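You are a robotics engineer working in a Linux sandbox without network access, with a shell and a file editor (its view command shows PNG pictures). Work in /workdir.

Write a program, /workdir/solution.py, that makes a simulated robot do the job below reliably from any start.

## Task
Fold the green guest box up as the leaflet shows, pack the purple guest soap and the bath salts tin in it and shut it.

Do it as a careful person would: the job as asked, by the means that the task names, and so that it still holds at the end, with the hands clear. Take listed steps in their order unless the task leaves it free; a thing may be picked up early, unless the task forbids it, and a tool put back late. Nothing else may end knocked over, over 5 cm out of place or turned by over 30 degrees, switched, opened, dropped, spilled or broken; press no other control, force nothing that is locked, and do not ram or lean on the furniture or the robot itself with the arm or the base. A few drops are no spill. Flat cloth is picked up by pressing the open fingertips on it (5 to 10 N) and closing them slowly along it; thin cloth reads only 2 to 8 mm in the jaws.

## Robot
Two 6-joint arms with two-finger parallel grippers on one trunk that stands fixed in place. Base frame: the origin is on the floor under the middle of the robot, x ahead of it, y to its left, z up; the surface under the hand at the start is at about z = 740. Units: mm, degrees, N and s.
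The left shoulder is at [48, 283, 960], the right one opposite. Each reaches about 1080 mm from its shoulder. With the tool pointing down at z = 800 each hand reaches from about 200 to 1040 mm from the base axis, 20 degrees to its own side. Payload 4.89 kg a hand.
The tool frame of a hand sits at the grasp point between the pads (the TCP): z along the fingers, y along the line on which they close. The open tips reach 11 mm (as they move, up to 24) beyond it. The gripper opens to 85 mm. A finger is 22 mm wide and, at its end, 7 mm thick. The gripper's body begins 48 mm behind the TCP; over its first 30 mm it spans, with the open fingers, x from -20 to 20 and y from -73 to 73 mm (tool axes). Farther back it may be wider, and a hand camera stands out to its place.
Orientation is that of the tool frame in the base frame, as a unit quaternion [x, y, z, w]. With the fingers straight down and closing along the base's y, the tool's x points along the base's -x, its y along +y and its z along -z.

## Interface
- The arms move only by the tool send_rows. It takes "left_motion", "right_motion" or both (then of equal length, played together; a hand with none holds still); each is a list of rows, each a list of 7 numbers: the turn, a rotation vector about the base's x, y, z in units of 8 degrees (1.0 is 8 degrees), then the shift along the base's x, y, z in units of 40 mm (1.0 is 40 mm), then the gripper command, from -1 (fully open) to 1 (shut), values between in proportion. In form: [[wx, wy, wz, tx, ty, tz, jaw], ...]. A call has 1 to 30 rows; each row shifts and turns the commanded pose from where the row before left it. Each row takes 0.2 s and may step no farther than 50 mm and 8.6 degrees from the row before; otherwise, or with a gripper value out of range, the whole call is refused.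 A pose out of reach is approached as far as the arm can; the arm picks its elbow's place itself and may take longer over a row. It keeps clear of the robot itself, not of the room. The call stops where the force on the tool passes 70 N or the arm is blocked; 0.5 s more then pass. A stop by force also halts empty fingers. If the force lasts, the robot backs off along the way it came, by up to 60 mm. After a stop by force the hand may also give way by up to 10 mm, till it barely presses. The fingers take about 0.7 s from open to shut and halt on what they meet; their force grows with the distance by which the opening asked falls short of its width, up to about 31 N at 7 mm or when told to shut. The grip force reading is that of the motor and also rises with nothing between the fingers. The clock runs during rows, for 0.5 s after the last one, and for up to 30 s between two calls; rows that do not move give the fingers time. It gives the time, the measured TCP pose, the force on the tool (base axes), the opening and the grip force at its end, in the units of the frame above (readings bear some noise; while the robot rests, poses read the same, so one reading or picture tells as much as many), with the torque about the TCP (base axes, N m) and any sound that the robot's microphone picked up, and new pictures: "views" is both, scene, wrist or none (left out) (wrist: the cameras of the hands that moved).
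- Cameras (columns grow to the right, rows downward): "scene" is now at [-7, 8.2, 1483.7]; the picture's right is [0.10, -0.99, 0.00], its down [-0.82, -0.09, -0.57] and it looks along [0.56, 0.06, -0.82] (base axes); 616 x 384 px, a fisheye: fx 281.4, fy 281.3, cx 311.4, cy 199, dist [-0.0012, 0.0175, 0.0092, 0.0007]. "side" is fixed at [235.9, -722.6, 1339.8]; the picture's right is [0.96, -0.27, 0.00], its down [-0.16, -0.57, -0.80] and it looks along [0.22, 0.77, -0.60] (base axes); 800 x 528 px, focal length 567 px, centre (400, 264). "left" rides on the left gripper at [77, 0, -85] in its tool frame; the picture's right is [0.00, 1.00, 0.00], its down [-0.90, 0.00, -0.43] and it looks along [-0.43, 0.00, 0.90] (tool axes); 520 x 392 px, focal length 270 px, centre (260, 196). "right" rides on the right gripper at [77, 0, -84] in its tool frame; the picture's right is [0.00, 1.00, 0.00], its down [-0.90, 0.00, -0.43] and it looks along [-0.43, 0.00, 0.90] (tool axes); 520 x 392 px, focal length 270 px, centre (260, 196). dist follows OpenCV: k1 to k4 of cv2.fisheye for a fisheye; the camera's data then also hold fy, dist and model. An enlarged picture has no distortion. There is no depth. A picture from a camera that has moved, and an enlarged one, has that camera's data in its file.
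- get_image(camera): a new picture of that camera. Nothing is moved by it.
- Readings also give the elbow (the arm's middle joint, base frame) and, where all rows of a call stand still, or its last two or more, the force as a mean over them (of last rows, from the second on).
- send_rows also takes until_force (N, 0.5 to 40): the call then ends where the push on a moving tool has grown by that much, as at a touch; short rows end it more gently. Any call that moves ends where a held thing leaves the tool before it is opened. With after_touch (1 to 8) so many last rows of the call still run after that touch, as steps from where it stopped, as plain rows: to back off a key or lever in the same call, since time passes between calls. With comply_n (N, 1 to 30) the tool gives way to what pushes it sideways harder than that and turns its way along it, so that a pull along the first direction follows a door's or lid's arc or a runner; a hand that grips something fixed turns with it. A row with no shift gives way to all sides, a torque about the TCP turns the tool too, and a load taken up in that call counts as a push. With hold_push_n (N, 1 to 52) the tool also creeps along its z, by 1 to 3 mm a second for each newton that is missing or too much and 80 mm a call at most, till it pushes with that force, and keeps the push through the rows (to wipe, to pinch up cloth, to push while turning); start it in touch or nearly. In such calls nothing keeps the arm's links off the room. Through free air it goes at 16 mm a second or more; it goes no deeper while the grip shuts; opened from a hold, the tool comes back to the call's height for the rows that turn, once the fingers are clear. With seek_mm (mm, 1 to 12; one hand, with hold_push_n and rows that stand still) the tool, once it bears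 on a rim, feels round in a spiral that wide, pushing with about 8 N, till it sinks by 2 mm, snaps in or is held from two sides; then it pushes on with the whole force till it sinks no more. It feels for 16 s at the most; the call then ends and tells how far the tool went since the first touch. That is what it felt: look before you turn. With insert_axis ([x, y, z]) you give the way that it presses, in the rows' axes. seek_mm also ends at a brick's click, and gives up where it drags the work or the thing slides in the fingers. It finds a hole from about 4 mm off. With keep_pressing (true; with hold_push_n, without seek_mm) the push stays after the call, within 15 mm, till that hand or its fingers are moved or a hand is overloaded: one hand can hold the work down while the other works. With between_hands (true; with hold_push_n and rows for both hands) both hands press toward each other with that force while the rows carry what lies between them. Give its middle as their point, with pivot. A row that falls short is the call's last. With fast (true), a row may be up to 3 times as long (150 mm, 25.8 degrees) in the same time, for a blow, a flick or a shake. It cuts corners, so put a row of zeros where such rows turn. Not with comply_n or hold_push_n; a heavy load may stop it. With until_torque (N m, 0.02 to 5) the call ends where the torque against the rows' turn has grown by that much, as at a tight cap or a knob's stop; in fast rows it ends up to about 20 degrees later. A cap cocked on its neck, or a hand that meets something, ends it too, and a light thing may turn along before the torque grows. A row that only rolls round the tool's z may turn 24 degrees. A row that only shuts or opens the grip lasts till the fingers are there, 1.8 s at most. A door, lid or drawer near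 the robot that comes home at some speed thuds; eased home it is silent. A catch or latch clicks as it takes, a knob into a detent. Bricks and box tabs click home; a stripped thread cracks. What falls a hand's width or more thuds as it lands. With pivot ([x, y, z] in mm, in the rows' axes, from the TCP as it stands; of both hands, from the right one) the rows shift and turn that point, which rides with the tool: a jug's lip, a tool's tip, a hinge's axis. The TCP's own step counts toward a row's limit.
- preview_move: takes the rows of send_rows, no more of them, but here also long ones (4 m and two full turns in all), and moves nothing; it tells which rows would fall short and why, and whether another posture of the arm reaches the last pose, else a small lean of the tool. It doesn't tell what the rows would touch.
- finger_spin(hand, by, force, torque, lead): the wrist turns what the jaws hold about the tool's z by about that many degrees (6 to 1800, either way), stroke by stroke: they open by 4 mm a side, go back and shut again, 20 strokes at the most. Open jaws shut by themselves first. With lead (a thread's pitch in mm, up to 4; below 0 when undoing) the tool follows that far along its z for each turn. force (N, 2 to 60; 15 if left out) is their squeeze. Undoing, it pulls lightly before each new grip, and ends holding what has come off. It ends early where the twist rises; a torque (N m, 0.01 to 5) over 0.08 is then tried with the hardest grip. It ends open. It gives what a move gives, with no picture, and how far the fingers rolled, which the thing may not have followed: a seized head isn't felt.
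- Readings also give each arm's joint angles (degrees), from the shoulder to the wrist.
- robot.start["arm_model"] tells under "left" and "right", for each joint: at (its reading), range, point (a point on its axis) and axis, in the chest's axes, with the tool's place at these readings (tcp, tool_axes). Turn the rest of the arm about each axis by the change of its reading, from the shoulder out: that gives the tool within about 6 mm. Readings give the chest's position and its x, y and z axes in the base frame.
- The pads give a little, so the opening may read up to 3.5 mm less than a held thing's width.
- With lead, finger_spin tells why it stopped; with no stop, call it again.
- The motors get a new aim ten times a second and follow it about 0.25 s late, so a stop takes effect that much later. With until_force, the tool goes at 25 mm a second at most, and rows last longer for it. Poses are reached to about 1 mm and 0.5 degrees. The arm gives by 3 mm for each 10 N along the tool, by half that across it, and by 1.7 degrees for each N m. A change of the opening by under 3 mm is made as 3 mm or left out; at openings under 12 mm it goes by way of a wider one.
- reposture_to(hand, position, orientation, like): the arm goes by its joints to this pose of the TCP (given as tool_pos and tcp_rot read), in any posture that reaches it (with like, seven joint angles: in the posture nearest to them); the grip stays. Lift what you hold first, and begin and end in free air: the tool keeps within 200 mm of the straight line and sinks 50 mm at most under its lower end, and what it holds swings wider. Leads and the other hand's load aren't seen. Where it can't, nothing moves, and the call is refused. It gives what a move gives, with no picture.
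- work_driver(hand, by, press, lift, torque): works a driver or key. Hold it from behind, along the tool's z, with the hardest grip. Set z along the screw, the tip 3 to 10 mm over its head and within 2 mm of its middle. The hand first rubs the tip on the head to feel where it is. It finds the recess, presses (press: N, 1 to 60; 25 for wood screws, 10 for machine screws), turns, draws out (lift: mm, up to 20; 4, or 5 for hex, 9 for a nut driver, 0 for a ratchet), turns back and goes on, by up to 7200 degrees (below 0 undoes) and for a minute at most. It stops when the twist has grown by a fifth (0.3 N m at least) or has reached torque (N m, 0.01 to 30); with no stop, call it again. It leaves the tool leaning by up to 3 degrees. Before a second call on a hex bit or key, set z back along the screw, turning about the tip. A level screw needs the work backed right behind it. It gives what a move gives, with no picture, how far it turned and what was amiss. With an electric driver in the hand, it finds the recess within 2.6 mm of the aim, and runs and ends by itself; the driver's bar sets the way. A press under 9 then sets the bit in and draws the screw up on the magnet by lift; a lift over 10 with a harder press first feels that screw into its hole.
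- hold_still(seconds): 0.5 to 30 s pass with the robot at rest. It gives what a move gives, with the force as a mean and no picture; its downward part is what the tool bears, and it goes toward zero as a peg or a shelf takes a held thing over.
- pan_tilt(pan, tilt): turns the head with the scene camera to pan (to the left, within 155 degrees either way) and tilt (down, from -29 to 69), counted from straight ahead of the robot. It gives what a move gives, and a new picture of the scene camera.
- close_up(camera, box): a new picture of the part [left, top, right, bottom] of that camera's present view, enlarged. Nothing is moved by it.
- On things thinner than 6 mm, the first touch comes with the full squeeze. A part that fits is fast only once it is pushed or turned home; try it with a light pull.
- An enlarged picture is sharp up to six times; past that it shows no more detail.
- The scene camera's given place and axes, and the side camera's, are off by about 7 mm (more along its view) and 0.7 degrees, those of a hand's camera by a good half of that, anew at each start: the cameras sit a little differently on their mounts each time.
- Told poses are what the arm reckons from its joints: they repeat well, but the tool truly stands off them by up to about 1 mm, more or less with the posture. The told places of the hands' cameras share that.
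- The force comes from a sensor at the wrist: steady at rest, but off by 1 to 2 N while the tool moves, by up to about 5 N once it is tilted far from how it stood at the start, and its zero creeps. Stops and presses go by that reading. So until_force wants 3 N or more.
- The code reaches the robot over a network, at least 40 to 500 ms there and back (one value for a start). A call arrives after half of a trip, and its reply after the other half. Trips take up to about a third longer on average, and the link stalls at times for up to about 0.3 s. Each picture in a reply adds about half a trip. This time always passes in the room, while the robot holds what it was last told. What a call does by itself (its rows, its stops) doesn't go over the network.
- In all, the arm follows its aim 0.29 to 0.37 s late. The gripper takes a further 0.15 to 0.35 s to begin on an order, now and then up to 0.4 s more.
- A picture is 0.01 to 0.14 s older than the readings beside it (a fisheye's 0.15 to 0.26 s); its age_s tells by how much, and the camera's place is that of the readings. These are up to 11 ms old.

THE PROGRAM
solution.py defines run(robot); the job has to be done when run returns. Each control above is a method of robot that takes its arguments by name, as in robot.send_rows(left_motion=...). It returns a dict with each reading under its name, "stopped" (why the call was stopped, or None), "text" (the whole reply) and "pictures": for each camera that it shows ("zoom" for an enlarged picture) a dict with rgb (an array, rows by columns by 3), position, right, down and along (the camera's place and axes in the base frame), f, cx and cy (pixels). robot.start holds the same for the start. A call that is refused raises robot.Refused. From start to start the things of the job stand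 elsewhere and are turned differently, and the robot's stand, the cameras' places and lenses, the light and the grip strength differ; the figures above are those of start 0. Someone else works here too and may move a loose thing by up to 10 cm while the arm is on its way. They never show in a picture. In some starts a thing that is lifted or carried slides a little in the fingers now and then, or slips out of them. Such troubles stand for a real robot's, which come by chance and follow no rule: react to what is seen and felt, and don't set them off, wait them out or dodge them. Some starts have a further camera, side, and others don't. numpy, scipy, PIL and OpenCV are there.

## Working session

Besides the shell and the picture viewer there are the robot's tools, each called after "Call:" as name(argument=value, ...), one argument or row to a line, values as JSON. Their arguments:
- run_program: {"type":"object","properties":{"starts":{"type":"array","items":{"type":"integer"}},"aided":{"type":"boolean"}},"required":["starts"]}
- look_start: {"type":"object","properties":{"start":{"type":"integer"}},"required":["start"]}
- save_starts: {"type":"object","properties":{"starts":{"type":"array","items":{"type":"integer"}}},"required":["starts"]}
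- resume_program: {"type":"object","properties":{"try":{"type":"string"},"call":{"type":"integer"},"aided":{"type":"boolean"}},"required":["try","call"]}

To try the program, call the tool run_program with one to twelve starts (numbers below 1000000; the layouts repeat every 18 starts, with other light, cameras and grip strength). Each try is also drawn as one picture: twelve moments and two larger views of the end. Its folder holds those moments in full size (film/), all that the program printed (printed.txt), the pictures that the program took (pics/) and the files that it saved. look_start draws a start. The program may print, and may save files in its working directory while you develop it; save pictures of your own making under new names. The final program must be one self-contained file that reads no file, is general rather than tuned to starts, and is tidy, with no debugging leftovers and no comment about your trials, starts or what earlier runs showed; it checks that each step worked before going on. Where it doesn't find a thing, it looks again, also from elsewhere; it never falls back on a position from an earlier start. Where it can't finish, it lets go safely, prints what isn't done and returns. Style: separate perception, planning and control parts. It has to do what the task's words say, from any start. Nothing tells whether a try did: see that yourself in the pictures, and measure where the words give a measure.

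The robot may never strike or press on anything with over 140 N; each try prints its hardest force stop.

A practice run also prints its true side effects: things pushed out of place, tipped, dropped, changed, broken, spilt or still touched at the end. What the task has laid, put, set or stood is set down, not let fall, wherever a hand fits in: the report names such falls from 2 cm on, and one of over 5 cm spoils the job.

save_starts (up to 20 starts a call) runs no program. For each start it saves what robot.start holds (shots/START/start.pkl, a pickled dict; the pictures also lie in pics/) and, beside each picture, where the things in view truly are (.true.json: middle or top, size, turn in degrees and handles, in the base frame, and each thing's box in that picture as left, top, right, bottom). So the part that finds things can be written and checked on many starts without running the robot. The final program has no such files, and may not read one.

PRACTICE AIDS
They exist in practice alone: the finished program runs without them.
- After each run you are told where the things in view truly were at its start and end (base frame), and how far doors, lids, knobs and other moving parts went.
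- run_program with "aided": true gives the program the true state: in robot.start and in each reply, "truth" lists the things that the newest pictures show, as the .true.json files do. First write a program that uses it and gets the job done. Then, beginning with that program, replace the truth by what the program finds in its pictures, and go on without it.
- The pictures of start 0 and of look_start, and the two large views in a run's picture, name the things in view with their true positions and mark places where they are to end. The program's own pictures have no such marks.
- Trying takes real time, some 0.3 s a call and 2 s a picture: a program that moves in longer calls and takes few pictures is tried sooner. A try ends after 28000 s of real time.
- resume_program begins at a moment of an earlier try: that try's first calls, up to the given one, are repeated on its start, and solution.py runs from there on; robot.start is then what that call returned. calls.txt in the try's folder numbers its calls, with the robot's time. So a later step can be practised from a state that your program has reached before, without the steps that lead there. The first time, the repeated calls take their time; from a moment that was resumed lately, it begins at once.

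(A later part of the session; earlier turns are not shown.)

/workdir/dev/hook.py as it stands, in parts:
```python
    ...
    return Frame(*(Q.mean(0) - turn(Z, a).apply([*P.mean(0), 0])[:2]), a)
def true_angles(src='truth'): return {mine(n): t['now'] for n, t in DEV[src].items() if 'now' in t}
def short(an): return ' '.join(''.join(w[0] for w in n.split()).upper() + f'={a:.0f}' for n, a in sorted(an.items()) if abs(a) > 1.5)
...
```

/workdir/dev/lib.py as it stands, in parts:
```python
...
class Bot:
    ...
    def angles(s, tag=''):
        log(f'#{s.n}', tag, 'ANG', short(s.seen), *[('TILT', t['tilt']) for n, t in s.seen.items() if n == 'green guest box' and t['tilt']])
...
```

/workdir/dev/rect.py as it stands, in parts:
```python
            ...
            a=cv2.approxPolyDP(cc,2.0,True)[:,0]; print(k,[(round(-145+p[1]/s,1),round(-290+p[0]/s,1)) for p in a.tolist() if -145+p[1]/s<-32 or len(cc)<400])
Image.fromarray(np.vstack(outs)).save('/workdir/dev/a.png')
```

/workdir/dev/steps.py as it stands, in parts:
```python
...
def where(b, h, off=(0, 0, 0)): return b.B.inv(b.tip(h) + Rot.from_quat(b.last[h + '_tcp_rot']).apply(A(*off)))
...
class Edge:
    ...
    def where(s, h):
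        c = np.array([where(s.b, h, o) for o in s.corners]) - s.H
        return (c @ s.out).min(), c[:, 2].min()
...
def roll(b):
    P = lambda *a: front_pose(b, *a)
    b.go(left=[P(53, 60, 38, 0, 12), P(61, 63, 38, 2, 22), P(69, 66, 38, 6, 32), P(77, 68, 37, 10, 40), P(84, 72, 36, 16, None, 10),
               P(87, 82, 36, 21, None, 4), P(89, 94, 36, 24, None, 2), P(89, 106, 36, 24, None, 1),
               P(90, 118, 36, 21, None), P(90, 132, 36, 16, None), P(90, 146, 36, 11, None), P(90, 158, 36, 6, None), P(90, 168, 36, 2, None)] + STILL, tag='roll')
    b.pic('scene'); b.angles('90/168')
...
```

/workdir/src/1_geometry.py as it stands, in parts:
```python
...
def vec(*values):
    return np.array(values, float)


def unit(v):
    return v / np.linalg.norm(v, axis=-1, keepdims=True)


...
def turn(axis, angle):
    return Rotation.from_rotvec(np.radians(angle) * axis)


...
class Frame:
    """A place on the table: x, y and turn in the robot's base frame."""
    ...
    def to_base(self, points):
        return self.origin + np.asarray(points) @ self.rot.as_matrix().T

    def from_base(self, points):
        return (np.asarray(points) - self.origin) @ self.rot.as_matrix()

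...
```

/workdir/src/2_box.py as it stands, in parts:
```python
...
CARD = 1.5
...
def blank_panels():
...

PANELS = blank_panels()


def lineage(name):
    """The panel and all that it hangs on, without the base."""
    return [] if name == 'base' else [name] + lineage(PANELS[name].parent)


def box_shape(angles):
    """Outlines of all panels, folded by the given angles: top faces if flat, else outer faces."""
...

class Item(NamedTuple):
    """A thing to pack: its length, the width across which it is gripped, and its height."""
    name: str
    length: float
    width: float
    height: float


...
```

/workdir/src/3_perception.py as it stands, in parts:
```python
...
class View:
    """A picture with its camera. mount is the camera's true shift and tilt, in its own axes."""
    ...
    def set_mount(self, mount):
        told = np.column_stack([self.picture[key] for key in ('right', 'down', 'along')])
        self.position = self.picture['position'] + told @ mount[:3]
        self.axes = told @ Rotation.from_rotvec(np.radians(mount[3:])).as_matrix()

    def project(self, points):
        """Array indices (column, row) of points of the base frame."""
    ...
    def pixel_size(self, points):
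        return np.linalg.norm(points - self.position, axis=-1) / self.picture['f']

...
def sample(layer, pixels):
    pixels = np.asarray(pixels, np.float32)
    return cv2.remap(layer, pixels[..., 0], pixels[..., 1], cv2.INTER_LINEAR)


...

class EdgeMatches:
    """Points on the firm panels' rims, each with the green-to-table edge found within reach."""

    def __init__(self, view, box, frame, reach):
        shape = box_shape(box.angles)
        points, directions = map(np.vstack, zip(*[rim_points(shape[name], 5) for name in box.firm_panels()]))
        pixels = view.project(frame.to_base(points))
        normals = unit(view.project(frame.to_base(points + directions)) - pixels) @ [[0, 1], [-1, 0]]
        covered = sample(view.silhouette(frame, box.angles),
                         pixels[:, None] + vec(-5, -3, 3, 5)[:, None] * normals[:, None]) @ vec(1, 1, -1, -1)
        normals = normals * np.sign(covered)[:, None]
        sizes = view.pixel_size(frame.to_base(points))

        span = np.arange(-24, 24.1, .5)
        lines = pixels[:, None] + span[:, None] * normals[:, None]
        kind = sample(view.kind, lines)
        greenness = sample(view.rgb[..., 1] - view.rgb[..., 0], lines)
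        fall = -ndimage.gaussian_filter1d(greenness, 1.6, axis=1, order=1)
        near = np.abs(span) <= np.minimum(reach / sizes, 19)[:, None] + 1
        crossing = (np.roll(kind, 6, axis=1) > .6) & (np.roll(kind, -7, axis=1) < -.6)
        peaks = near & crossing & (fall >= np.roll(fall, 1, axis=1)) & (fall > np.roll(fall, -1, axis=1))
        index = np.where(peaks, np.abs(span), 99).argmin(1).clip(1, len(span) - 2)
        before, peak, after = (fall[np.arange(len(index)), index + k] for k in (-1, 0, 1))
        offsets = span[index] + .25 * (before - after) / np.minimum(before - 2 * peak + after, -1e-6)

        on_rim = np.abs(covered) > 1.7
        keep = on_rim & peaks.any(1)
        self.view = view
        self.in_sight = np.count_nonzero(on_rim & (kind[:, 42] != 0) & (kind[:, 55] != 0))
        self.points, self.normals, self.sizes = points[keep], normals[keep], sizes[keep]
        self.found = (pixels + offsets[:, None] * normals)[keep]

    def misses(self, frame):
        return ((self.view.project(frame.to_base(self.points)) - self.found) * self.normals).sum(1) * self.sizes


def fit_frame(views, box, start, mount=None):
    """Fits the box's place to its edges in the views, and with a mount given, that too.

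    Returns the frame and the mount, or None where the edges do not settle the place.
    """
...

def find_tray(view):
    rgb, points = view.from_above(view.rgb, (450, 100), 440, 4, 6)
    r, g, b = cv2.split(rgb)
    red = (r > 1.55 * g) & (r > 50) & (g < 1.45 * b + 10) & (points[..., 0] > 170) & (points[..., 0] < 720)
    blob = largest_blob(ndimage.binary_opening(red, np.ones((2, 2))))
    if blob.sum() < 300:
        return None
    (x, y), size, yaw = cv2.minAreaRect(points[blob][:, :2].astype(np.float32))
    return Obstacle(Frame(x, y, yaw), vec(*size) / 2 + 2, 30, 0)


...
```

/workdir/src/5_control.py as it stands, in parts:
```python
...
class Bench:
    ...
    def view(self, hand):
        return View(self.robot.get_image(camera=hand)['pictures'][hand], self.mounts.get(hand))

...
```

```bash
cd /workdir; cat dev/dry2.py dev/dry.py dev/kin.py dev/tv.py
```

```text
"""dry run of src/ with a kinematic mock and stubbed perception"""
import sys,json,glob,os,inspect,numpy as np
sys.path.insert(0,'/workdir/dev'); from dry import Mock
np.set_printoptions(precision=0,suppress=True,linewidth=200)
P=json.load(open('/workdir/dev/poses.json'))
def one(n):
    m=Mock(n); g={}; exec(''.join(open(f).read() for f in sorted(glob.glob('/workdir/src/[1-6]_*.py'))),g)
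    Frame,Bench,Job,vec=g['Frame'],g['Bench'],g['Job'],g['vec']; th={t['name']:t for t in m.start['truth']}
    S={'F':Frame(*P[n]),'drags':[],'n':0,'step':{}, 'put':set()}
    m.Refused=type('Refused',(Exception,),{}); m.pan_tilt=lambda **k:m.start
    Bench.view=lambda s,h:None
    rf,ff=g['rough_frame'],g['fit_frame']
    g['rough_frame']=lambda v,*a: rf(v,*a) if v else S['F']
    g['fit_frame']=lambda vs,*a: ff(vs,*a) if vs[0] else (S['F'],np.zeros(6))
    g['locate_box']=lambda v,b:S['F']; g['crease_range']=lambda *a:(0,120)
    def item(v,it,c,fl,r):
        if it in S['put']: return Frame(*S['F'].to_base(g['BERTHS'][it])[:2],0)
        t=th['purple guest soap' if it is g['SOAP'] else 'bath salts tin']; return Frame(*t['centre'][:2],t['yaw'])
    g['find_item']=item
    def force(s,h):
        f=inspect.currentframe().f_back; k=f.f_code.co_name
        if k in('press','draw_sides'): return vec(0,0,2*f.f_locals.get('depth',6) if 'free' in f.f_locals else 0)
        if k=='lift_edge': return 8*f.f_locals['fold'].out
        if k=='seat_tabs' and f.f_locals.get('palm')==36: s.arms.clicks+=2
        return vec(0,0,0)
    Bench.force=force
    pick,put,drag,att=Bench.pick,Bench.put,Bench.drag,Job.attempt
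    def pick2(s,it,*a):
        ms=s.measured; s.measured=lambda h:ms(h).opened(it.width); r=pick(s,it,*a); del s.measured; return r
    def put2(s,it): put(s,it); S['put'].add(it); return True
    def drag2(s,h,goal): S['drags'].append(f"{S['cur']}:{goal.place-S['F'].place}"); drag(s,h,goal); S['F']=goal
    def att2(s,a):
        S['cur']=str(getattr(a,'args',[''])[0])[:16] if hasattr(a,'args') else a.__name__; n0=m.n; a()
        for i in range(n0,m.n+1): S['step'][i]=S['cur']
    Bench.pick,Bench.put,Bench.drag,Job.attempt=pick2,put2,drag2,att2; g['print']=lambda *a:None
    g['run'](m)
    print(n,np.array(P[n]),f't={m.t:.0f}',*[f'{k} {r[1]:.0f} {S["step"].get(r[2])}/{r[3]};' for k in('joint','arms','leaflet','table') for r in [min(x for x in m.rep if x[0]==k)]],*S['drags'])
    if os.environ.get('V'):
        for k,lim in(('arms',25),('joint',8),('leaflet',30),('table',15)):
            calls=sorted({x[2] for x in m.rep if x[0]==k and x[1]<lim})
            if calls: print('  ',k,*[f'#{c}{S["step"].get(c)}:{r[1]:.0f}({r[3]})' for c in calls for r in [min(x for x in m.rep if x[0]==k and x[2]==c)]])
for n in ([int(a) for a in sys.argv[1:]] or range(18)): one(n)
"""dry run of solution.py with a kinematic mock: joint limits, arm-arm and leaflet clearance"""
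import sys,json,glob,pickle,numpy as np,os
sys.path.insert(0,'/workdir/dev'); import kin
from scipy.spatial.transform import Rotation as Rot
class Mock:
    def __init__(s,n):
        s.start=pickle.load(open(f'/workdir/shots/{n}/start.pkl','rb')); th={}
        for f in glob.glob(f'/workdir/shots/{n}/pics/*.true.json'):
            for t in json.load(open(f))['things']: th[t['name']]=t
        s.start['truth']=list(th.values()); s.st=dict(s.start); s.st['text']=''; s.st['stopped']=None; s.arm={h:kin.Arm(h) for h in('left','right')}
        s.p={h:np.array(s.start[h+'_tool_pos']) for h in s.arm}; s.R={h:Rot.from_quat(s.start[h+'_tcp_rot']) for h in s.arm}
        s.q={h:np.array(s.start[h+'_joint angles'])[kin.IDX] for h in s.arm}; s.w={h:85 for h in s.arm}; s.n=0; s.rep=[]; s.t=0
        L=th['guest box leaflet']; a=np.radians(L['yaw']+90); s.ld=np.array([np.cos(a),np.sin(a),0]); s.lc=np.array([*L['centre'][:2],740])-96.5*s.ld
    def leaf(s,caps):
        best=(1e9,'')
        for n,(a,b,r) in caps.items():
            for p in (a,(a+b)/2,b):
                d=p-s.lc; x=d@s.ld; y=abs(d@np.cross([0,0,1],s.ld)); t=np.clip((x*185+d[2]*265)/(185**2+265**2),0,1)
                best=min(best,(np.linalg.norm([x-185*t,d[2]-265*t,max(0,y-210)])-r,n))
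        return best
    def send_rows(s,left_motion=None,right_motion=None,**kw):
        s.n+=1; M={h:m for h,m in(('left',left_motion),('right',right_motion)) if m}; N=len(next(iter(M.values()))); s.t+=N*.2+.9
        for i in range(N):
            for h,m in M.items():
                r=np.array(m[i]); s.p[h]=s.p[h]+40*r[3:6]; s.R[h]=Rot.from_rotvec(np.radians(8*r[:3]))*s.R[h]; s.w[h]=85*(1-r[6])/2
                s.q[h],e=s.arm[h].ik(s.p[h],s.R[h],s.q[h]); lim=s.arm[h].lim; mg=np.minimum(s.q[h]-lim[:,0],lim[:,1]-s.q[h]); mg[4]=min(mg[4],abs(s.q[h][4]))
                s.rep.append(('joint',mg.min() if e<1 else -99,s.n,f'{h} j{mg.argmin()}'))
            C={h:s.arm[h].capsules(s.q[h],s.w[h]) for h in s.arm}
            d,nm=kin.clearance(C['left'],C['right']); s.rep.append(('arms',d,s.n,nm))
            for h in M:
                d,nm=s.leaf(C[h]); s.rep.append(('leaflet',d,s.n,h+' '+nm))
                s.rep.append(('table',)+min((min(a[2],b[2])-r-740,s.n,h+' '+n) for n,(a,b,r) in C[h].items() if n[0]!='f' and n!='link2'))
        for h in s.arm:
            s.st.update({h+'_tool_pos':list(s.p[h]),h+'_tcp_rot':list(s.R[h].as_quat()),h+'_gripper_width':round(s.w[h],1),h+'_contact_force':[0,0,0]})
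        s.st['clock']=round(s.t,1); return s.st
    def get_image(s,camera): s.n+=1; return s.st
    def close_up(s,**k): s.n+=1; return {**s.st,'pictures':{'zoom':None}}
    def hold_still(s,**k): s.n+=1; return s.st
if __name__=='__main__':
    import runpy; os.makedirs('/tmp/dry',exist_ok=True); os.chdir('/tmp/dry')
    for n in ([int(a) for a in sys.argv[1:]] or range(18)):
        if os.path.exists('log.txt'): os.remove('log.txt')
        m=Mock(n); g={}; exec(open('/workdir/solution.py').read(),g); g['DRY']=True; g['run'](m)
        print(n,f't={m.t:.0f}',*[f'{k} {r[1]:.0f} #{r[2]} {r[3]};' for k in('joint','arms','leaflet','table') for r in [min(x for x in m.rep if x[0]==k)]])
        if os.environ.get('V'):
            for k,lim in(('arms',25),('joint',8),('leaflet',30),('table',15)):
                calls=sorted({x[2] for x in m.rep if x[0]==k and x[1]<lim})
                if calls: print('  ',k,*[f'#{c}:{r[1]:.0f}({r[3]})' for c in calls for r in [min(x for x in m.rep if x[0]==k and x[2]==c)]])
import pickle, numpy as np
from scipy.spatial.transform import Rotation as Rot
AM = pickle.load(open('/workdir/shots/0/start.pkl','rb'))['arm_model']
IDX=[0,1,3,4,5,6]
def rod(a,t):
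    K=np.array([[0,-a[2],a[1]],[a[2],0,-a[0]],[-a[1],a[0],0]]); return np.eye(3)+np.sin(t)*K+(1-np.cos(t))*K@K
class Arm:
    def __init__(s,h):
        m=AM[h]; s.q0=np.array(m['at'])[IDX]; s.lim=np.array(m['range'])[IDX]
        s.pt=np.array(m['point'])[IDX]+[0,0,960]; s.ax=np.array(m['axis'])[IDX]; s.ax/=np.linalg.norm(s.ax,axis=1)[:,None]
        s.tcp=np.array(m['tcp'])+[0,0,960]; s.R0=Rot.from_matrix(np.array(m['tool_axes']).T).as_matrix()
    def fk(s,q):
        R=np.eye(3); t=np.zeros(3); P=[];X=[]
        for p,a,d in zip(s.pt,s.ax,np.radians(q-s.q0)):
            P.append(R@p+t); X.append(R@a); Q=rod(a,d); t=t+R@(p-Q@p); R=R@Q
        return R@s.tcp+t,R@s.R0,np.array(P),np.array(X)
    def ik(s,p,R,q):
        q=q.copy(); R=R.as_matrix()
        for it in range(40):
            c,C,P,X=s.fk(q); e=np.r_[p-c,200*Rot.from_matrix(R@C.T).as_rotvec()]
            if np.linalg.norm(e)<0.2: break
            J=np.vstack([np.cross(X,c-P).T,200*X.T]); d=np.degrees(np.linalg.solve(J.T@J+1e0*np.eye(6),J.T@e)); q+=d*min(1,15/np.abs(d).max())
        return q,np.linalg.norm(e)
    def capsules(s,q,w=0):
        c,C,P,X=s.fk(q); n=X[1]; T=lambda *v: c+C@np.array(v,float)
        e0=P[2]-n*np.dot(P[2]-P[1],n); fa=P[3]-n*np.dot(P[3]-P[2],n)
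        out={'upper':(P[1],e0,55),'elbow':(e0,P[2],58),'fore':(P[2],fa,42),'w1':(P[3]+unit(P[3]-P[4])*45,P[4],42),'w2':(P[4],T(0,0,-242),42),'w3':(T(0,0,-275),T(0,0,-95),42),
          'cam':(T(80,-20,-92),T(80,20,-92),20),'link':(T(0,-45,-62),T(0,45,-62),21),'link2':(T(0,-w/2-13,-25),T(0,w/2+13,-25),20)}
        for sg in(-1,1): out['f%d'%sg]=(T(0,sg*(w/2+4),-20),T(0,sg*(w/2+4),13 if w<50 else 3),11)
        return out
def unit(v): return v/np.linalg.norm(v)
def segd(a,b,c,d):
    u=b-a;v=d-c;w=a-c;A=u@u;Bv=u@v;C=v@v;D=u@w;E=v@w;den=A*C-Bv*Bv
    s=np.clip((Bv*E-C*D)/den,0,1) if den>1e-9 else 0.
    t=np.clip((Bv*s+E)/max(C,1e-9),0,1); s=np.clip((Bv*t-D)/max(A,1e-9),0,1)
    return np.linalg.norm(w+s*u-t*v)
def clearance(L,R):
    return min((segd(a[0],a[1],b[0],b[1])-a[2]-b[2],n+'/'+m) for n,a in L.items() for m,b in R.items())
if __name__=='__main__':
    for h,p,qq in(('left',[450.5,330.1,999.4],[0,1,0,0]),('right',[599.7,-369.6,772.9],[0.793,0.609,0,0])):
        a=Arm(h); print(a.ik(np.array(p),Rot.from_quat(qq),a.q0))
import json,glob,pickle,time,numpy as np
for f in sorted(glob.glob('/workdir/src/[123]_*.py')): exec(open(f).read())
np.set_printoptions(precision=1,suppress=True,linewidth=200)
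P=json.load(open('/workdir/dev/poses.json'))
for n in range(18):
    st=pickle.load(open(f'/workdir/shots/{n}/start.pkl','rb')); th={}
    for f in glob.glob(f'/workdir/shots/{n}/pics/*.true.json'):
        for t in json.load(open(f))['things']: th[t['name']]=t
    t0=time.time(); v=View(st['pictures']['scene']); box=BoxState(Frame(420,-80,0))
    F=rough_frame(v,box,300,range(-180,180,4)); box.frame=F; t1=time.time()
    G=fit_frame([v],box,F); off=(G[0] if G else F).place-P[n]
    tr=find_tray(v); lf=find_leaflet(v,F); L=th['guest box leaflet']; T=th.get('red soap tray')
    s=f'{n} t{t1-t0:.1f} rough{F.place-P[n]} fine{off if G else None}'
    if T and tr: s+=f' tray{tr.frame.place[:2]-T["centre"][:2]-off[:2]} {(tr.frame.place[2]-T["yaw"]+45)%90-45:.0f} {tr.half*2}'
    if lf: s+=f' leaf{lf.frame.place-[*L["centre"][:2],L["yaw"]+90]-[*off[:2],0]}'
    w=View(st['pictures']['left'])
    for it,k in((SOAP,'purple guest soap'),(TIN,'bath salts tin')):
        if k in th:
            c=np.array(th[k]['centre']); px=w.project(c); vis=30<px[0]<490 and 30<px[1]<360; f=find_item(w,it,c+[30,-20,0],5)
            if f or vis: s+=f' {it.name}'+(f'{f.place[:2]-c[:2]}'+(f'{(f.place[2]-th[k]["yaw"]+90)%180-90:.0f}' if it is SOAP else '') if f else 'MISSED')
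    print(s)
```

```bash
cd /workdir
cat > dev/vw.py <<'EOF'
"""helpers for offline work on views.pkl"""
import glob,pickle,sys,time,numpy as np
for f in sorted(glob.glob('/workdir/src/[1234]_*.py')): exec(open(f).read())
np.set_printoptions(precision=1,suppress=True,linewidth=220)
def load(path):
    out=[]
    with open(path,'rb') as f:
        while True:
            try: r=pickle.load(f)
            except EOFError: return out
            r['pic']['rgb']=cv2.imdecode(r['pic']['rgb'],1); r['run']=path.split('/')[-2]; out.append(r)
def views(pattern): return [r for p in sorted(glob.glob(f'/workdir/runs/{pattern}/views.pkl')) for r in load(p)]
def overlay(r,frame=None,angles=None,mount=None,scale=1,col=(255,0,255)):
    v=View(r['pic'],r['mount'] if mount is None else mount); im=cv2.resize(r['pic']['rgb'],None,fx=scale,fy=scale,interpolation=cv2.INTER_CUBIC)
    frame=frame or (r['true'] is not None and Frame(*r['true']))
    if frame and col:
        for p in box_shape(r['true_angles'] if angles is None else angles).values():
            px=(v.project(frame.to_base(p))+.5)*scale-.5
            cv2.polylines(im,[np.round(np.clip(px,-5e3,5e3)*16).astype(np.int32)],True,col,1,cv2.LINE_AA,4)
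    cv2.putText(im,f"{r['run'][4:]} #{r['n']} {r['cam']} {r['step']}",(4,14),0,.5,(255,255,0),1)
    return im
def sheet(ims,cols,path='/workdir/dev/a.png'):
    h,w=ims[0].shape[:2]; ims=[cv2.resize(i,(w,h)) for i in ims]; ims+=[np.zeros_like(ims[0])]*(-len(ims)%cols)
    cv2.imwrite(path,np.vstack([np.hstack(ims[i:i+cols]) for i in range(0,len(ims),cols)])[...,::-1])
EOF
python3 - <<'EOF'
exec(open('/workdir/dev/vw.py').read())
R=views('028_start6'); print(len(R),[r['n'] for r in R])
sheet([overlay(r,col=None) for r in R if r['n'] in (12,39,43,50,75,117,121,123,145,149,157,169)],3)
EOF
```

```text
74 [3, 5, 7, 9, 12, 14, 16, 18, 23, 25, 30, 32, 37, 39, 43, 50, 54, 59, 61, 66, 68, 73, 75, 79, 85, 89, 96, 101, 103, 108, 110, 115, 117, 121, 123, 127, 132, 134, 138, 141, 145, 149, 151, 153, 155, 157, 164, 169, 185, 187, 192, 194, 199, 201, 205, 210, 215, 220, 225, 230, 240, 244, 249, 254, 259, 264, 269, 279, 283, 288, 293, 298, 303, 308]
```

View /workdir/dev/a.png

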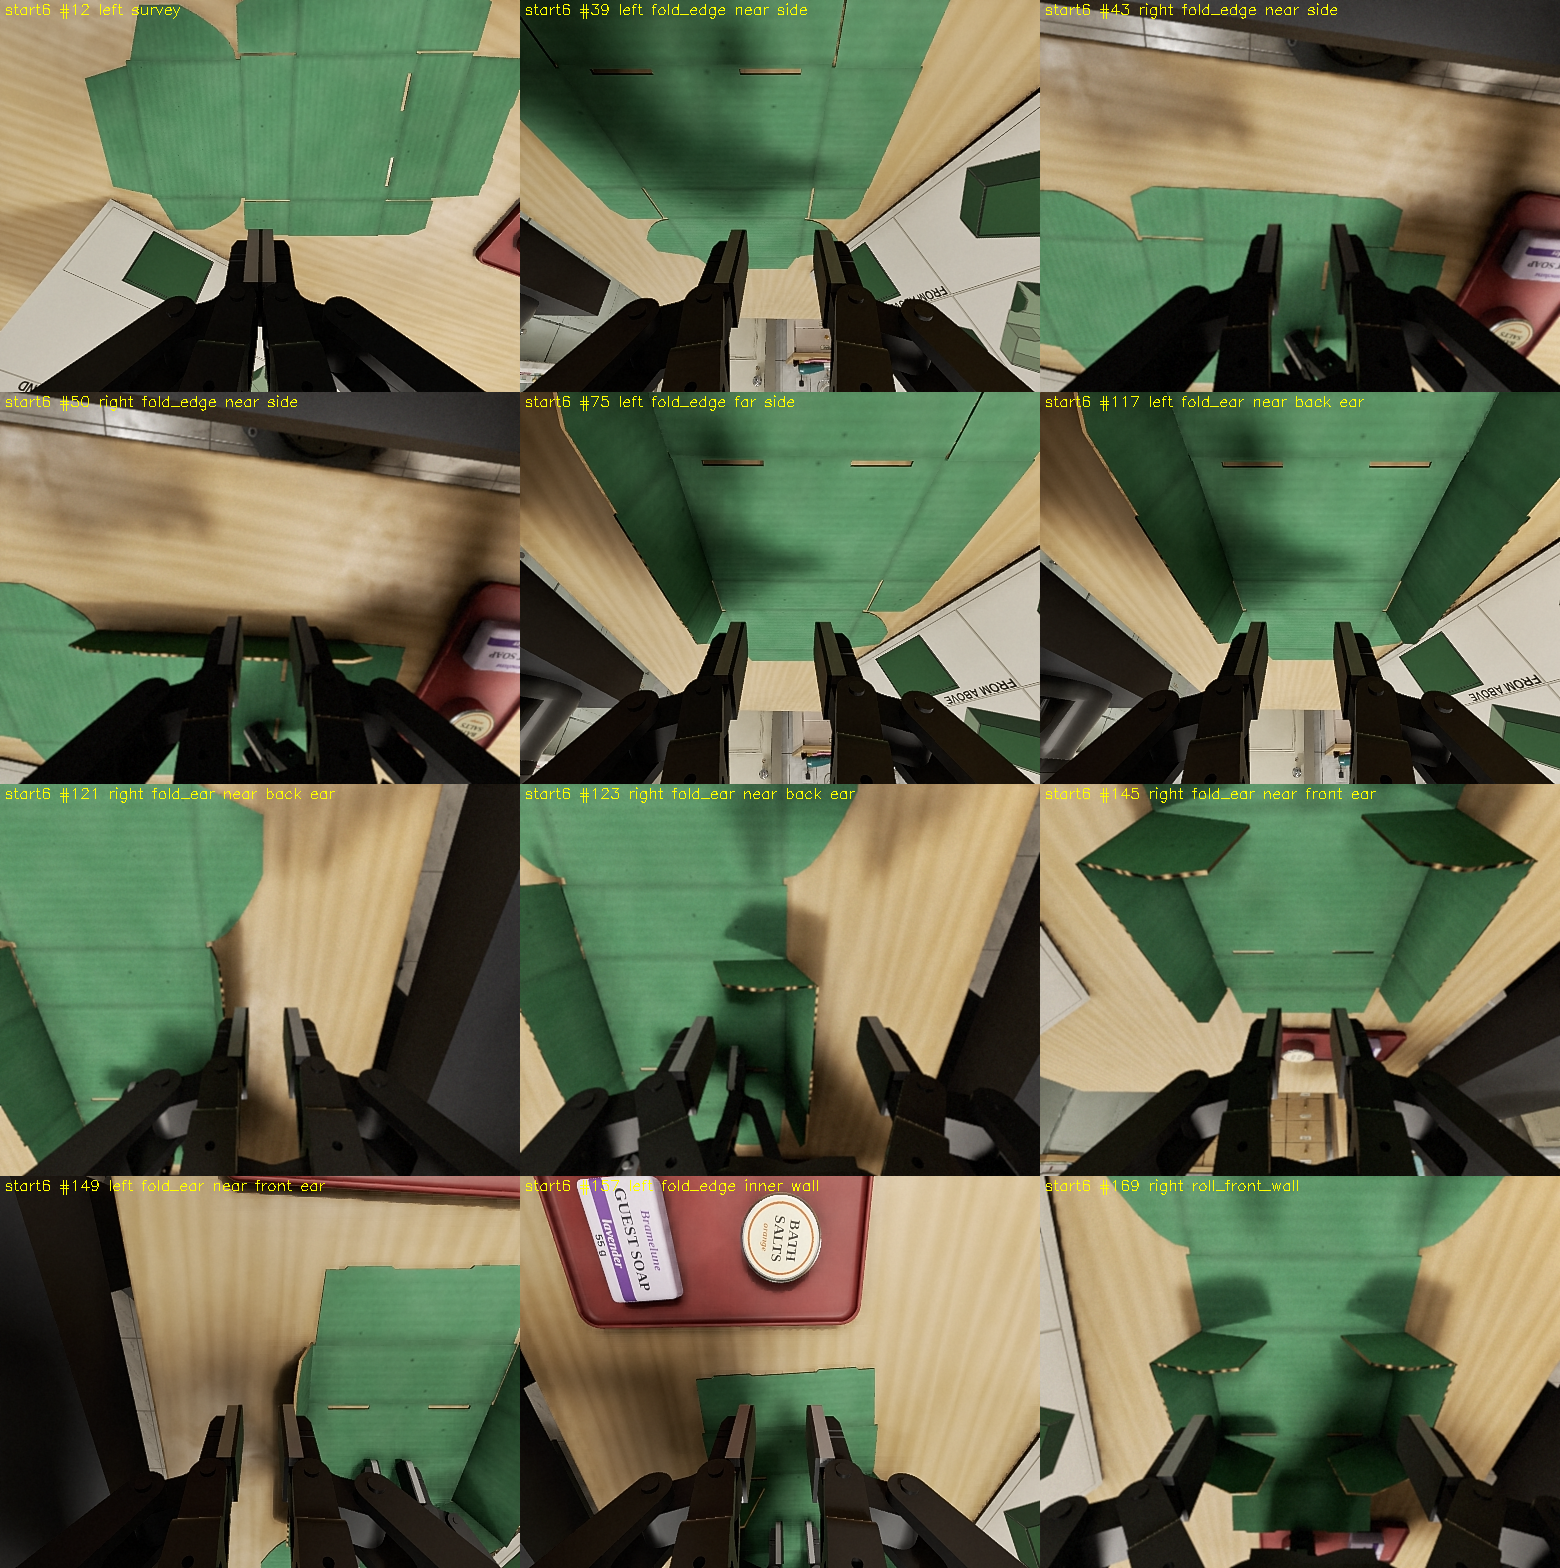

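```bash
cd /workdir; python3 - <<'EOF'
exec(open('/workdir/dev/vw.py').read())
R=views('028_start6')
np.set_printoptions(precision=2)
for n in (12,145,187):
    r=[r for r in R if r['n']==n][0]; F=Frame(*r['true']); print('--',n,r['pic'].keys())
    for k,t in r['seen'].items():
        if 'pivot' in t: print(k,t['now'],F.from_base(t['pivot']), {a:b for a,b in t.items() if a not in('name','pivot','now','box')} if k=='front wall' and n==12 else '')
        elif 'box' in k or k=='inside': print(t)
sheet([overlay(r,scale=1.5) for r in R if r['n'] in (12,145,169,187)],2)
EOF
```

```text
-- 12 dict_keys(['position', 'right', 'down', 'along', 'f', 'cx', 'cy', 'age_s', 'rgb'])
{'name': 'green guest box', 'centre': [362.0, -219.0, 741.0], 'size': [162.0, 124.0, 2.0], 'yaw': -161.0, 'tilt': 0, 'foot_top_z': [740.0, 742.0]}
{'name': 'green guest box inside', 'top': [363.0, -220.0, 742.0], 'size': [136.0, 91.0], 'yaw': -161.0}
back wall -0.0 [  0.39 -62.48   1.  ] 
lid -0.0 [  -0.22 -116.23    1.  ] 
left back ear 0.0 [108.26 -59.58   1.  ] 
right back ear 0.0 [-108.69  -59.66    1.  ] 
left lid wing 0.0 [  77.86 -174.99    1.  ] 
right lid wing 0.0 [ -77.73 -175.13    1.  ] 
left side -0.0 [81.1  -0.45  1.  ] 
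right side -0.0 [-80.82  -0.52   1.  ] 
lid flap -0.0 [  -0.27 -232.61    1.  ] 
front wall -0.0 [ 0.21 62.44  1.  ] {'centre': [333.0, -135.0, 741.0], 'moves': 'turns', 'axis': [0.94, 0.33, 0.0], 'shut_open': [90.0, 0.0]}
{'name': 'guest box leaflet', 'centre': [677.0, -287.0, 873.0], 'size': [420.0, 193.0, 265.0], 'yaw': -105.0, 'tilt': 0, 'foot_top_z': [740.0, 1005.0]}
left front ear -0.0 [108.34  59.96   1.  ] 
-- 145 dict_keys(['position', 'right', 'down', 'along', 'f', 'cx', 'cy', 'age_s', 'rgb'])
{'name': 'green guest box', 'centre': [403.0, -195.0, 741.0], 'size': [162.0, 124.0, 2.0], 'yaw': -179.0, 'tilt': 0, 'foot_top_z': [740.0, 742.0]}
{'name': 'green guest box inside', 'top': [403.0, -196.0, 742.0], 'size': [136.0, 91.0], 'yaw': -179.0}
right back ear 83.5 [-90.57 -59.88  27.  ] 
left back ear 87.9 [ 90.45 -59.3   27.  ] 
right side 69.5 [-80.77  -0.     1.  ] 
left side 70.4 [81.24 -0.17  1.  ] 
back wall -0.0 [ -0.59 -62.08   1.  ] 
front wall 0.0 [ 0.06 61.92  1.  ] 
right front ear -0.2 [-90.98  59.14  27.  ] 
left front ear -0.3 [90.04 59.72 27.  ] 
wall top -0.0 [ -0.21 115.93   1.  ] 
lid 0.0 [  -0.32 -116.09    1.  ] 
inner wall -0.0 [ -0.15 120.93   1.  ] 
right lid wing 0.0 [ -77.11 -175.07    1.  ] 
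-- 187 dict_keys(['position', 'right', 'down', 'along', 'f', 'cx', 'cy', 'age_s', 'rgb'])
{'name': 'green guest box', 'centre': [398.0, -194.0, 741.0], 'size': [162.0, 124.0, 2.0], 'yaw': -177.0, 'tilt': 0, 'foot_top_z': [740.0, 742.0]}
{'name': 'green guest box inside', 'top': [399.0, -195.0, 742.0], 'size': [136.0, 91.0], 'yaw': -177.0}
wall top 86.2 [ 0.16 63.03 55.  ] 
inner wall 93.0 [-0.12 58.04 55.  ] 
front wall 89.5 [ 0.11 62.03  1.  ] 
right front ear 89.6 [-80.16  59.62  28.  ] 
right side 91.4 [-80.6   -0.45   1.  ] 
left front ear 89.6 [80.09 59.45 28.  ] 
left side 91.4 [80.71  0.32  1.  ] 
left back ear 83.5 [ 80.27 -59.75  28.  ] 
right back ear 80.8 [-79.98 -59.58  28.  ] 
back wall -0.0 [  0.   -62.16   1.  ] 
lid -0.0 [  -0.09 -116.25    1.  ] 
right lid wing 0.0 [ -77.58 -174.91    1.  ] 
```

View /workdir/dev/a.png

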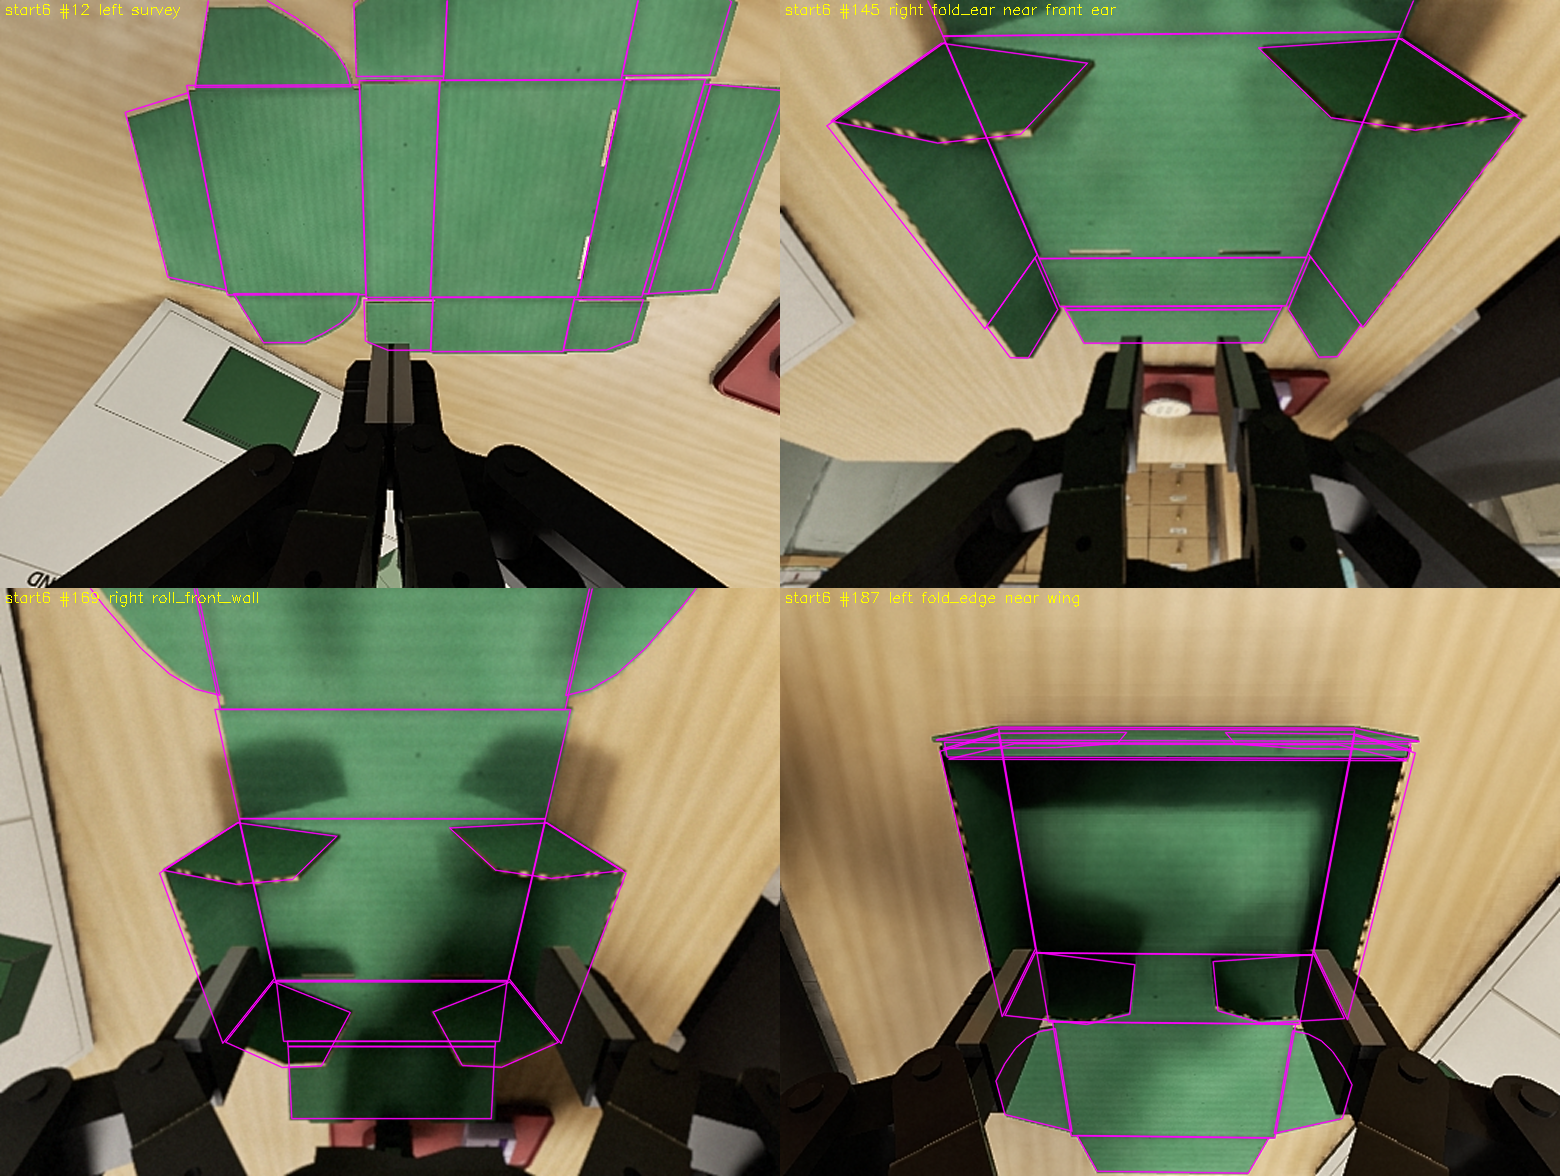

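```bash
cd /workdir; cp -r src /tmp/src_028; python3 - <<'EOF'
import re
p='/workdir/src/2_box.py'; s=open(p).read()
a=s.index('def lineage'); b=s.index('class Item')
new='''def panel_moves(angles):
    """For each panel, the turn and the shift that take it from the flat blank to where it stands."""
    moves = {'base': (np.eye(3), np.zeros(3))}
    for name, panel in list(PANELS.items())[1:]:
        R, shift = moves[name] = moves[panel.parent]
        if angles.get(name):
            fold = turn(np.cross(panel.out, Z), angles[name]).as_matrix()
            pivot = panel.hinge + CARD / 2 * Z
            moves[name] = R @ fold, shift + R @ (pivot - fold @ pivot)
    return moves


def raised(outline, z=CARD / 2):
    return np.column_stack([outline, np.full(len(outline), z)])


def box_shape(angles):
    """Outlines of all panels, folded by the given angles."""
    return {name: raised(PANELS[name].outline) @ R.T + shift for name, (R, shift) in panel_moves(angles).items()}


def rim_points(outline, spacing):
    """Points along an outline, clear of its corners, and the way out of the outline at each."""
    points, outward = [], []
    for a, b in zip(outline, np.roll(outline, -1, axis=0)):
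        count = int(np.linalg.norm(b - a) / spacing)
        normal = unit(np.cross(b - a, Z))
        points += [a + (b - a) * (i + .5) / count for i in range(count)]
        outward += [normal * np.sign(normal @ (a - outline.mean(0)))] * count
    return np.reshape(points, (-1, 3)), np.reshape(outward, (-1, 3))


def within(outline, points):
    """Whether points lie inside a convex outline."""
    corners = np.asarray(outline)
    edges = np.roll(corners, -1, axis=0) - corners
    offsets = points[:, None, :2] - corners
    sides = edges[:, 0] * offsets[..., 1] - edges[:, 1] * offsets[..., 0]
    return (sides > 0).all(1) | (sides < 0).all(1)


def cut_edges():
    """Points along the flat blank's cut edges and slots: their panel, place and way off the card."""
    rims = [(name, *rim_points(raised(panel.outline), 5)) for name, panel in PANELS.items()]
    for slot in SLOTS:
        points, outward = rim_points(raised(slot), 3)
        rims.append(('base', points, -outward))
    names = np.concatenate([[name] * len(points) for name, points, _ in rims])
    points, outward = (np.vstack([rim[i] for rim in rims]) for i in (1, 2))
    probes = points + outward
    cut = ~np.any([within(panel.outline, probes) for panel in PANELS.values()], axis=0)
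    cut |= np.any([within(slot, probes) for slot in SLOTS], axis=0)
    return names[cut], points[cut], outward[cut]


def card_depths(moves, eye, points):
    """How far from the eye each line of sight through the points first meets card."""
    nearest = np.full(len(points), np.inf)
    for name, (R, shift) in moves.items():
        start, rays = (eye - shift) @ R, unit(points - eye) @ R
        depths = (CARD / 2 - start[2]) / (rays[:, 2] + 1e-12)
        spots = start + depths[:, None] * rays
        hit = (depths > 0) & within(PANELS[name].outline, spots)
        if name == 'base':
            hit &= ~np.any([within(slot, spots) for slot in SLOTS], axis=0)
        nearest[hit] = np.minimum(nearest, depths)[hit]
    return nearest


class BoxState:
    """Where the box lies, and how those creases stand that have been folded."""

    def __init__(self, frame):
        self.frame = frame
        self.angles = {}


'''
s=s[:a]+new+s[b:]
s=s.replace("PANELS = blank_panels()\n","PANELS = blank_panels()\nSLOTS = [[(su * u, v) for u, v in ((28, 55), (64, 55), (64, 59), (28, 59))] for su in (-1, 1)]\n")
open(p,'w').write(s)

p='/workdir/src/3_perception.py'; s=open(p).read()
a=s.index('class EdgeMatches'); b=s.index('def find_tray')
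new='''class EdgeMatches:
    """The cut edges that a camera should see, each point with the picture's edge found within reach."""
    NAMES, POINTS, OUTWARD = cut_edges()
    SPAN = np.arange(-24, 24.1, .5)

    def __init__(self, view, frame, angles, reach):
        self.view, self.names, self.points = view, self.NAMES, self.POINTS
        moves, eye = panel_moves(angles), frame.from_base(view.position)
        middle = self.placed(moves, self.POINTS)
        facing = ((self.placed(moves, self.POINTS + Z) - middle) * (eye - middle)).sum(1)
        self.points = self.POINTS + np.sign(facing)[:, None] * CARD / 2 * Z
        outward = self.placed(moves, self.POINTS + self.OUTWARD) - middle
        across = unit(np.cross(middle - eye, self.placed(moves, self.POINTS + np.cross(self.OUTWARD, Z)) - middle))
        across *= np.sign((across * outward).sum(1))[:, None]

        distances, sizes = np.linalg.norm(middle - eye, axis=1), view.pixel_size(frame.to_base(middle))
        own, beyond = (card_depths(moves, eye, middle + k * sizes[:, None] * across) - distances for k in (-3, 2.5))
        seen = (card_depths(moves, eye, middle - outward) > distances - 3) & np.isfinite(own) & (beyond > 8)
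        bare = np.isinf(beyond)

        corners = frame.to_base(self.placed(moves, self.points))
        pixels = view.project(corners)
        normals = unit(view.project(corners + frame.rot.apply(across)) - pixels + 1e-9)
        lines = pixels[:, None] + self.SPAN[:, None] * normals[:, None]
        kind = sample(view.kind, lines)
        offsets, found = self.search(sample(view.rgb, lines), kind, bare, reach / sizes)

        self.expected = self.NAMES[seen & (kind[:, 42] != 0) & (kind[:, 54] != 0)]
        keep = seen & found
        self.names, self.points, self.normals = self.NAMES[keep], self.points[keep], normals[keep]
        self.sizes, self.weights = sizes[keep], np.where(bare, 1, .5)[keep]
        self.found = (pixels + offsets[:, None] * normals)[keep]

    def placed(self, moves, points):
        result = np.empty_like(points)
        for name, (R, shift) in moves.items():
            result[self.names == name] = points[self.names == name] @ R.T + shift
        return result

    def search(self, colours, kind, bare, reach):
        """Along each line, the nearest step from green to table or, if not bare, to another shade of green."""
        slopes = ndimage.gaussian_filter1d(colours, 1.6, axis=1, order=1)
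        strength = np.where(bare[:, None], slopes[..., 0] - slopes[..., 1], np.linalg.norm(slopes, axis=2) - 2)
        beyond = np.minimum(np.roll(kind, -4, axis=1), np.roll(kind, -7, axis=1))
        steps = ((np.abs(self.SPAN) <= np.minimum(reach, 19)[:, None] + 1) & (np.roll(kind, 6, axis=1) > .6)
                 & np.where(bare[:, None], beyond < -.6, np.abs(np.roll(kind, -7, axis=1)) > .6) & (strength > 1)
                 & (strength >= ndimage.maximum_filter1d(strength, 7, axis=1)))
        index = np.where(steps, np.abs(self.SPAN), 99).argmin(1).clip(1, len(self.SPAN) - 2)
        before, peak, after = (strength[np.arange(len(index)), index + k] for k in (-1, 0, 1))
        return self.SPAN[index] + .25 * (before - after) / np.minimum(before - 2 * peak + after, -1e-6), steps.any(1)

    def misses(self, frame, moves):
        pixels = self.view.project(frame.to_base(self.placed(moves, self.points)))
        return ((pixels - self.found) * self.normals).sum(1) * self.sizes


'''
s=s[:a]+new+s[b:]
open(p,'w').write(s)
EOF
cat > dev/ba.py <<'EOF'
exec(open('/workdir/dev/vw.py').read())
from collections import defaultdict
def bundle(recs,verbose=True):
    """mount with frames near truth"""
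    vs=[View(r['pic'],r['mount']) for r in recs]; x=np.r_[np.zeros(6) if recs[-1]['mount'] is None else recs[-1]['mount'],np.zeros(3)]
    mv=[panel_moves(r['true_angles']) for r in recs]
    def res(x):
        out=[]
        for v,m,r,k in zip(vs,M,recs,mv):
            v.set_mount(x[:6]); out.append(m.misses(Frame(*(r['true']+[x[6],x[7],0])),k)*m.weights)
        return np.concatenate(out+[x/vec(3,3,3,.4,.4,.4,.2,.2,.2)])
    for reach in (6,3,2):
        for v in vs: v.set_mount(x[:6])
        M=[EdgeMatches(v,Frame(*r['true']),r['true_angles'],reach) for v,r in zip(vs,recs)]
        x=optimize.least_squares(res,x,loss='cauchy',f_scale=reach/3).x
    res(x)
    return x,[(m,m.misses(Frame(*(r['true']+[x[6],x[7],0])),k)) for m,r,k in zip(M,recs,mv)]
if __name__=='__main__':
    R=views(sys.argv[1]); G=defaultdict(list); acc=defaultdict(list); out={}
    for r in R:
        if r['cam']!='scene' and r['true'] is not None and r['n']<190: G[r['run'],r['cam']].append(r)
    for k,recs in G.items():
        recs=[r for i,r in enumerate(recs) if i<3 or np.linalg.norm(np.array(r['pic']['position'])-recs[i-1]['pic']['position'])>15][:14]
        x,ms=bundle(recs); e=np.concatenate([m[1] for m in ms]); out[k]=x[:6]
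        print(k,len(recs),np.round(x,2).tolist(),'cal',np.round(recs[-1]['mount'],2).tolist() if recs[-1]['mount'] is not None else None,f'mad {np.median(np.abs(e)):.2f}')
        for m,e in ms:
            for nm,p,w,ee in zip(m.names,m.points,m.weights,e):
                if w==1: acc[nm.replace('near ','').replace('far ',''),round(abs(p[0]),1),round(p[1],1)].append(ee)
    pickle.dump((dict(acc),out),open('/workdir/dev/ba.pkl','wb'))
EOF
time python3 dev/ba.py '028_*'; python3 - <<'EOF'
import pickle,numpy as np,cv2
acc,_=pickle.load(open('/workdir/dev/ba.pkl','rb'))
im=np.full((1450,620,3),255,np.uint8)
for i,((nm,u,v),e) in enumerate(sorted(acc.items())):
    if len(e)<8: continue
    m=np.median(e); p=(int(20+u*3.6),int(20+(178-v)*3.05))
    c=(0,0,255) if m>.35 else (255,0,0) if m<-.35 else (0,150,0)
    cv2.circle(im,p,2,c,-1); cv2.putText(im,f'{m:.1f}'.replace('0.','.'),(p[0]+3,p[1]+(4 if i%2 else -3)),0,.33,c,1)
cv2.imwrite('/workdir/dev/a.png',im)
EOF
```

```text
('028_start0', 'right') 14 [-1.22, 4.04, -6.09, 0.41, 0.3, -0.28, -0.27, -1.1, 0.0] cal [0.82, 2.52, -4.8, 0.14, 0.06, -0.21] mad 0.50
('028_start0', 'left') 9 [-0.48, 4.82, 3.97, -0.29, -0.32, 0.37, 0.04, 0.24, 0.0] cal [0.5, 3.4, 3.55, -0.45, -0.53, 0.34] mad 0.58
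('028_start13', 'right') 8 [-0.39, 0.32, -3.49, -0.33, -0.46, 0.04, 1.07, -1.75, 0.0] cal [-1.63, 0.1, -4.15, -0.26, -0.12, 0.09] mad 0.49
('028_start13', 'left') 14 [-2.99, 4.37, -1.58, 0.37, -0.35, 0.04, -1.18, -0.3, 0.0] cal [-2.37, 2.03, -1.61, 0.02, -0.45, -0.02] mad 0.44
('028_start2', 'right') 14 [2.56, 0.4, -0.02, -0.02, 0.26, -0.2, 0.42, -0.45, 0.0] cal [4.5, 0.25, 0.51, -0.05, -0.04, -0.16] mad 0.64
('028_start2', 'left') 14 [0.47, -0.08, -4.75, -0.01, -0.24, 0.09, 0.2, 1.09, 0.0] cal [0.72, -2.16, -4.13, -0.34, -0.23, -0.1] mad 0.59
('028_start4', 'right') 10 [-7.03, -1.8, -5.35, -0.27, -0.15, -0.26, 1.08, -1.28, 0.0] cal [-5.68, -2.17, -6.45, -0.16, -0.36, -0.01] mad 0.62
('028_start4', 'left') 8 [5.25, -3.42, -1.4, 0.01, 0.3, 0.12, -1.68, 0.36, 0.0] cal [5.91, -7.2, -1.66, -0.52, 0.15, 0.08] mad 0.45
('028_start6', 'right') 11 [-3.56, 1.16, -6.27, -0.11, 0.12, 0.03, -0.73, -0.59, 0.0] cal [-1.99, 0.74, -5.4, -0.19, -0.14, 0.16] mad 0.64
('028_start6', 'left') 14 [0.67, 1.11, 1.15, 0.58, -0.62, 0.13, -0.28, -0.51, 0.0] cal [-0.03, -2.64, 1.29, 0.02, -0.54, -0.04] mad 0.42
('028_start9', 'right') 14 [-3.17, 5.99, -2.94, 0.04, -0.32, 0.03, -1.15, 1.41, 0.0] cal [-2.15, 4.96, -2.52, -0.18, -0.48, 0.09] mad 0.48
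('028_start9', 'left') 9 [-0.02, -0.99, 1.77, 0.13, -0.09, 0.37, 0.1, 0.86, 0.0] cal [0.36, -3.37, 1.79, -0.19, -0.13, 0.17] mad 0.61
real	0m16.530s
user	0m23.924s
sys	0m0.499s
```

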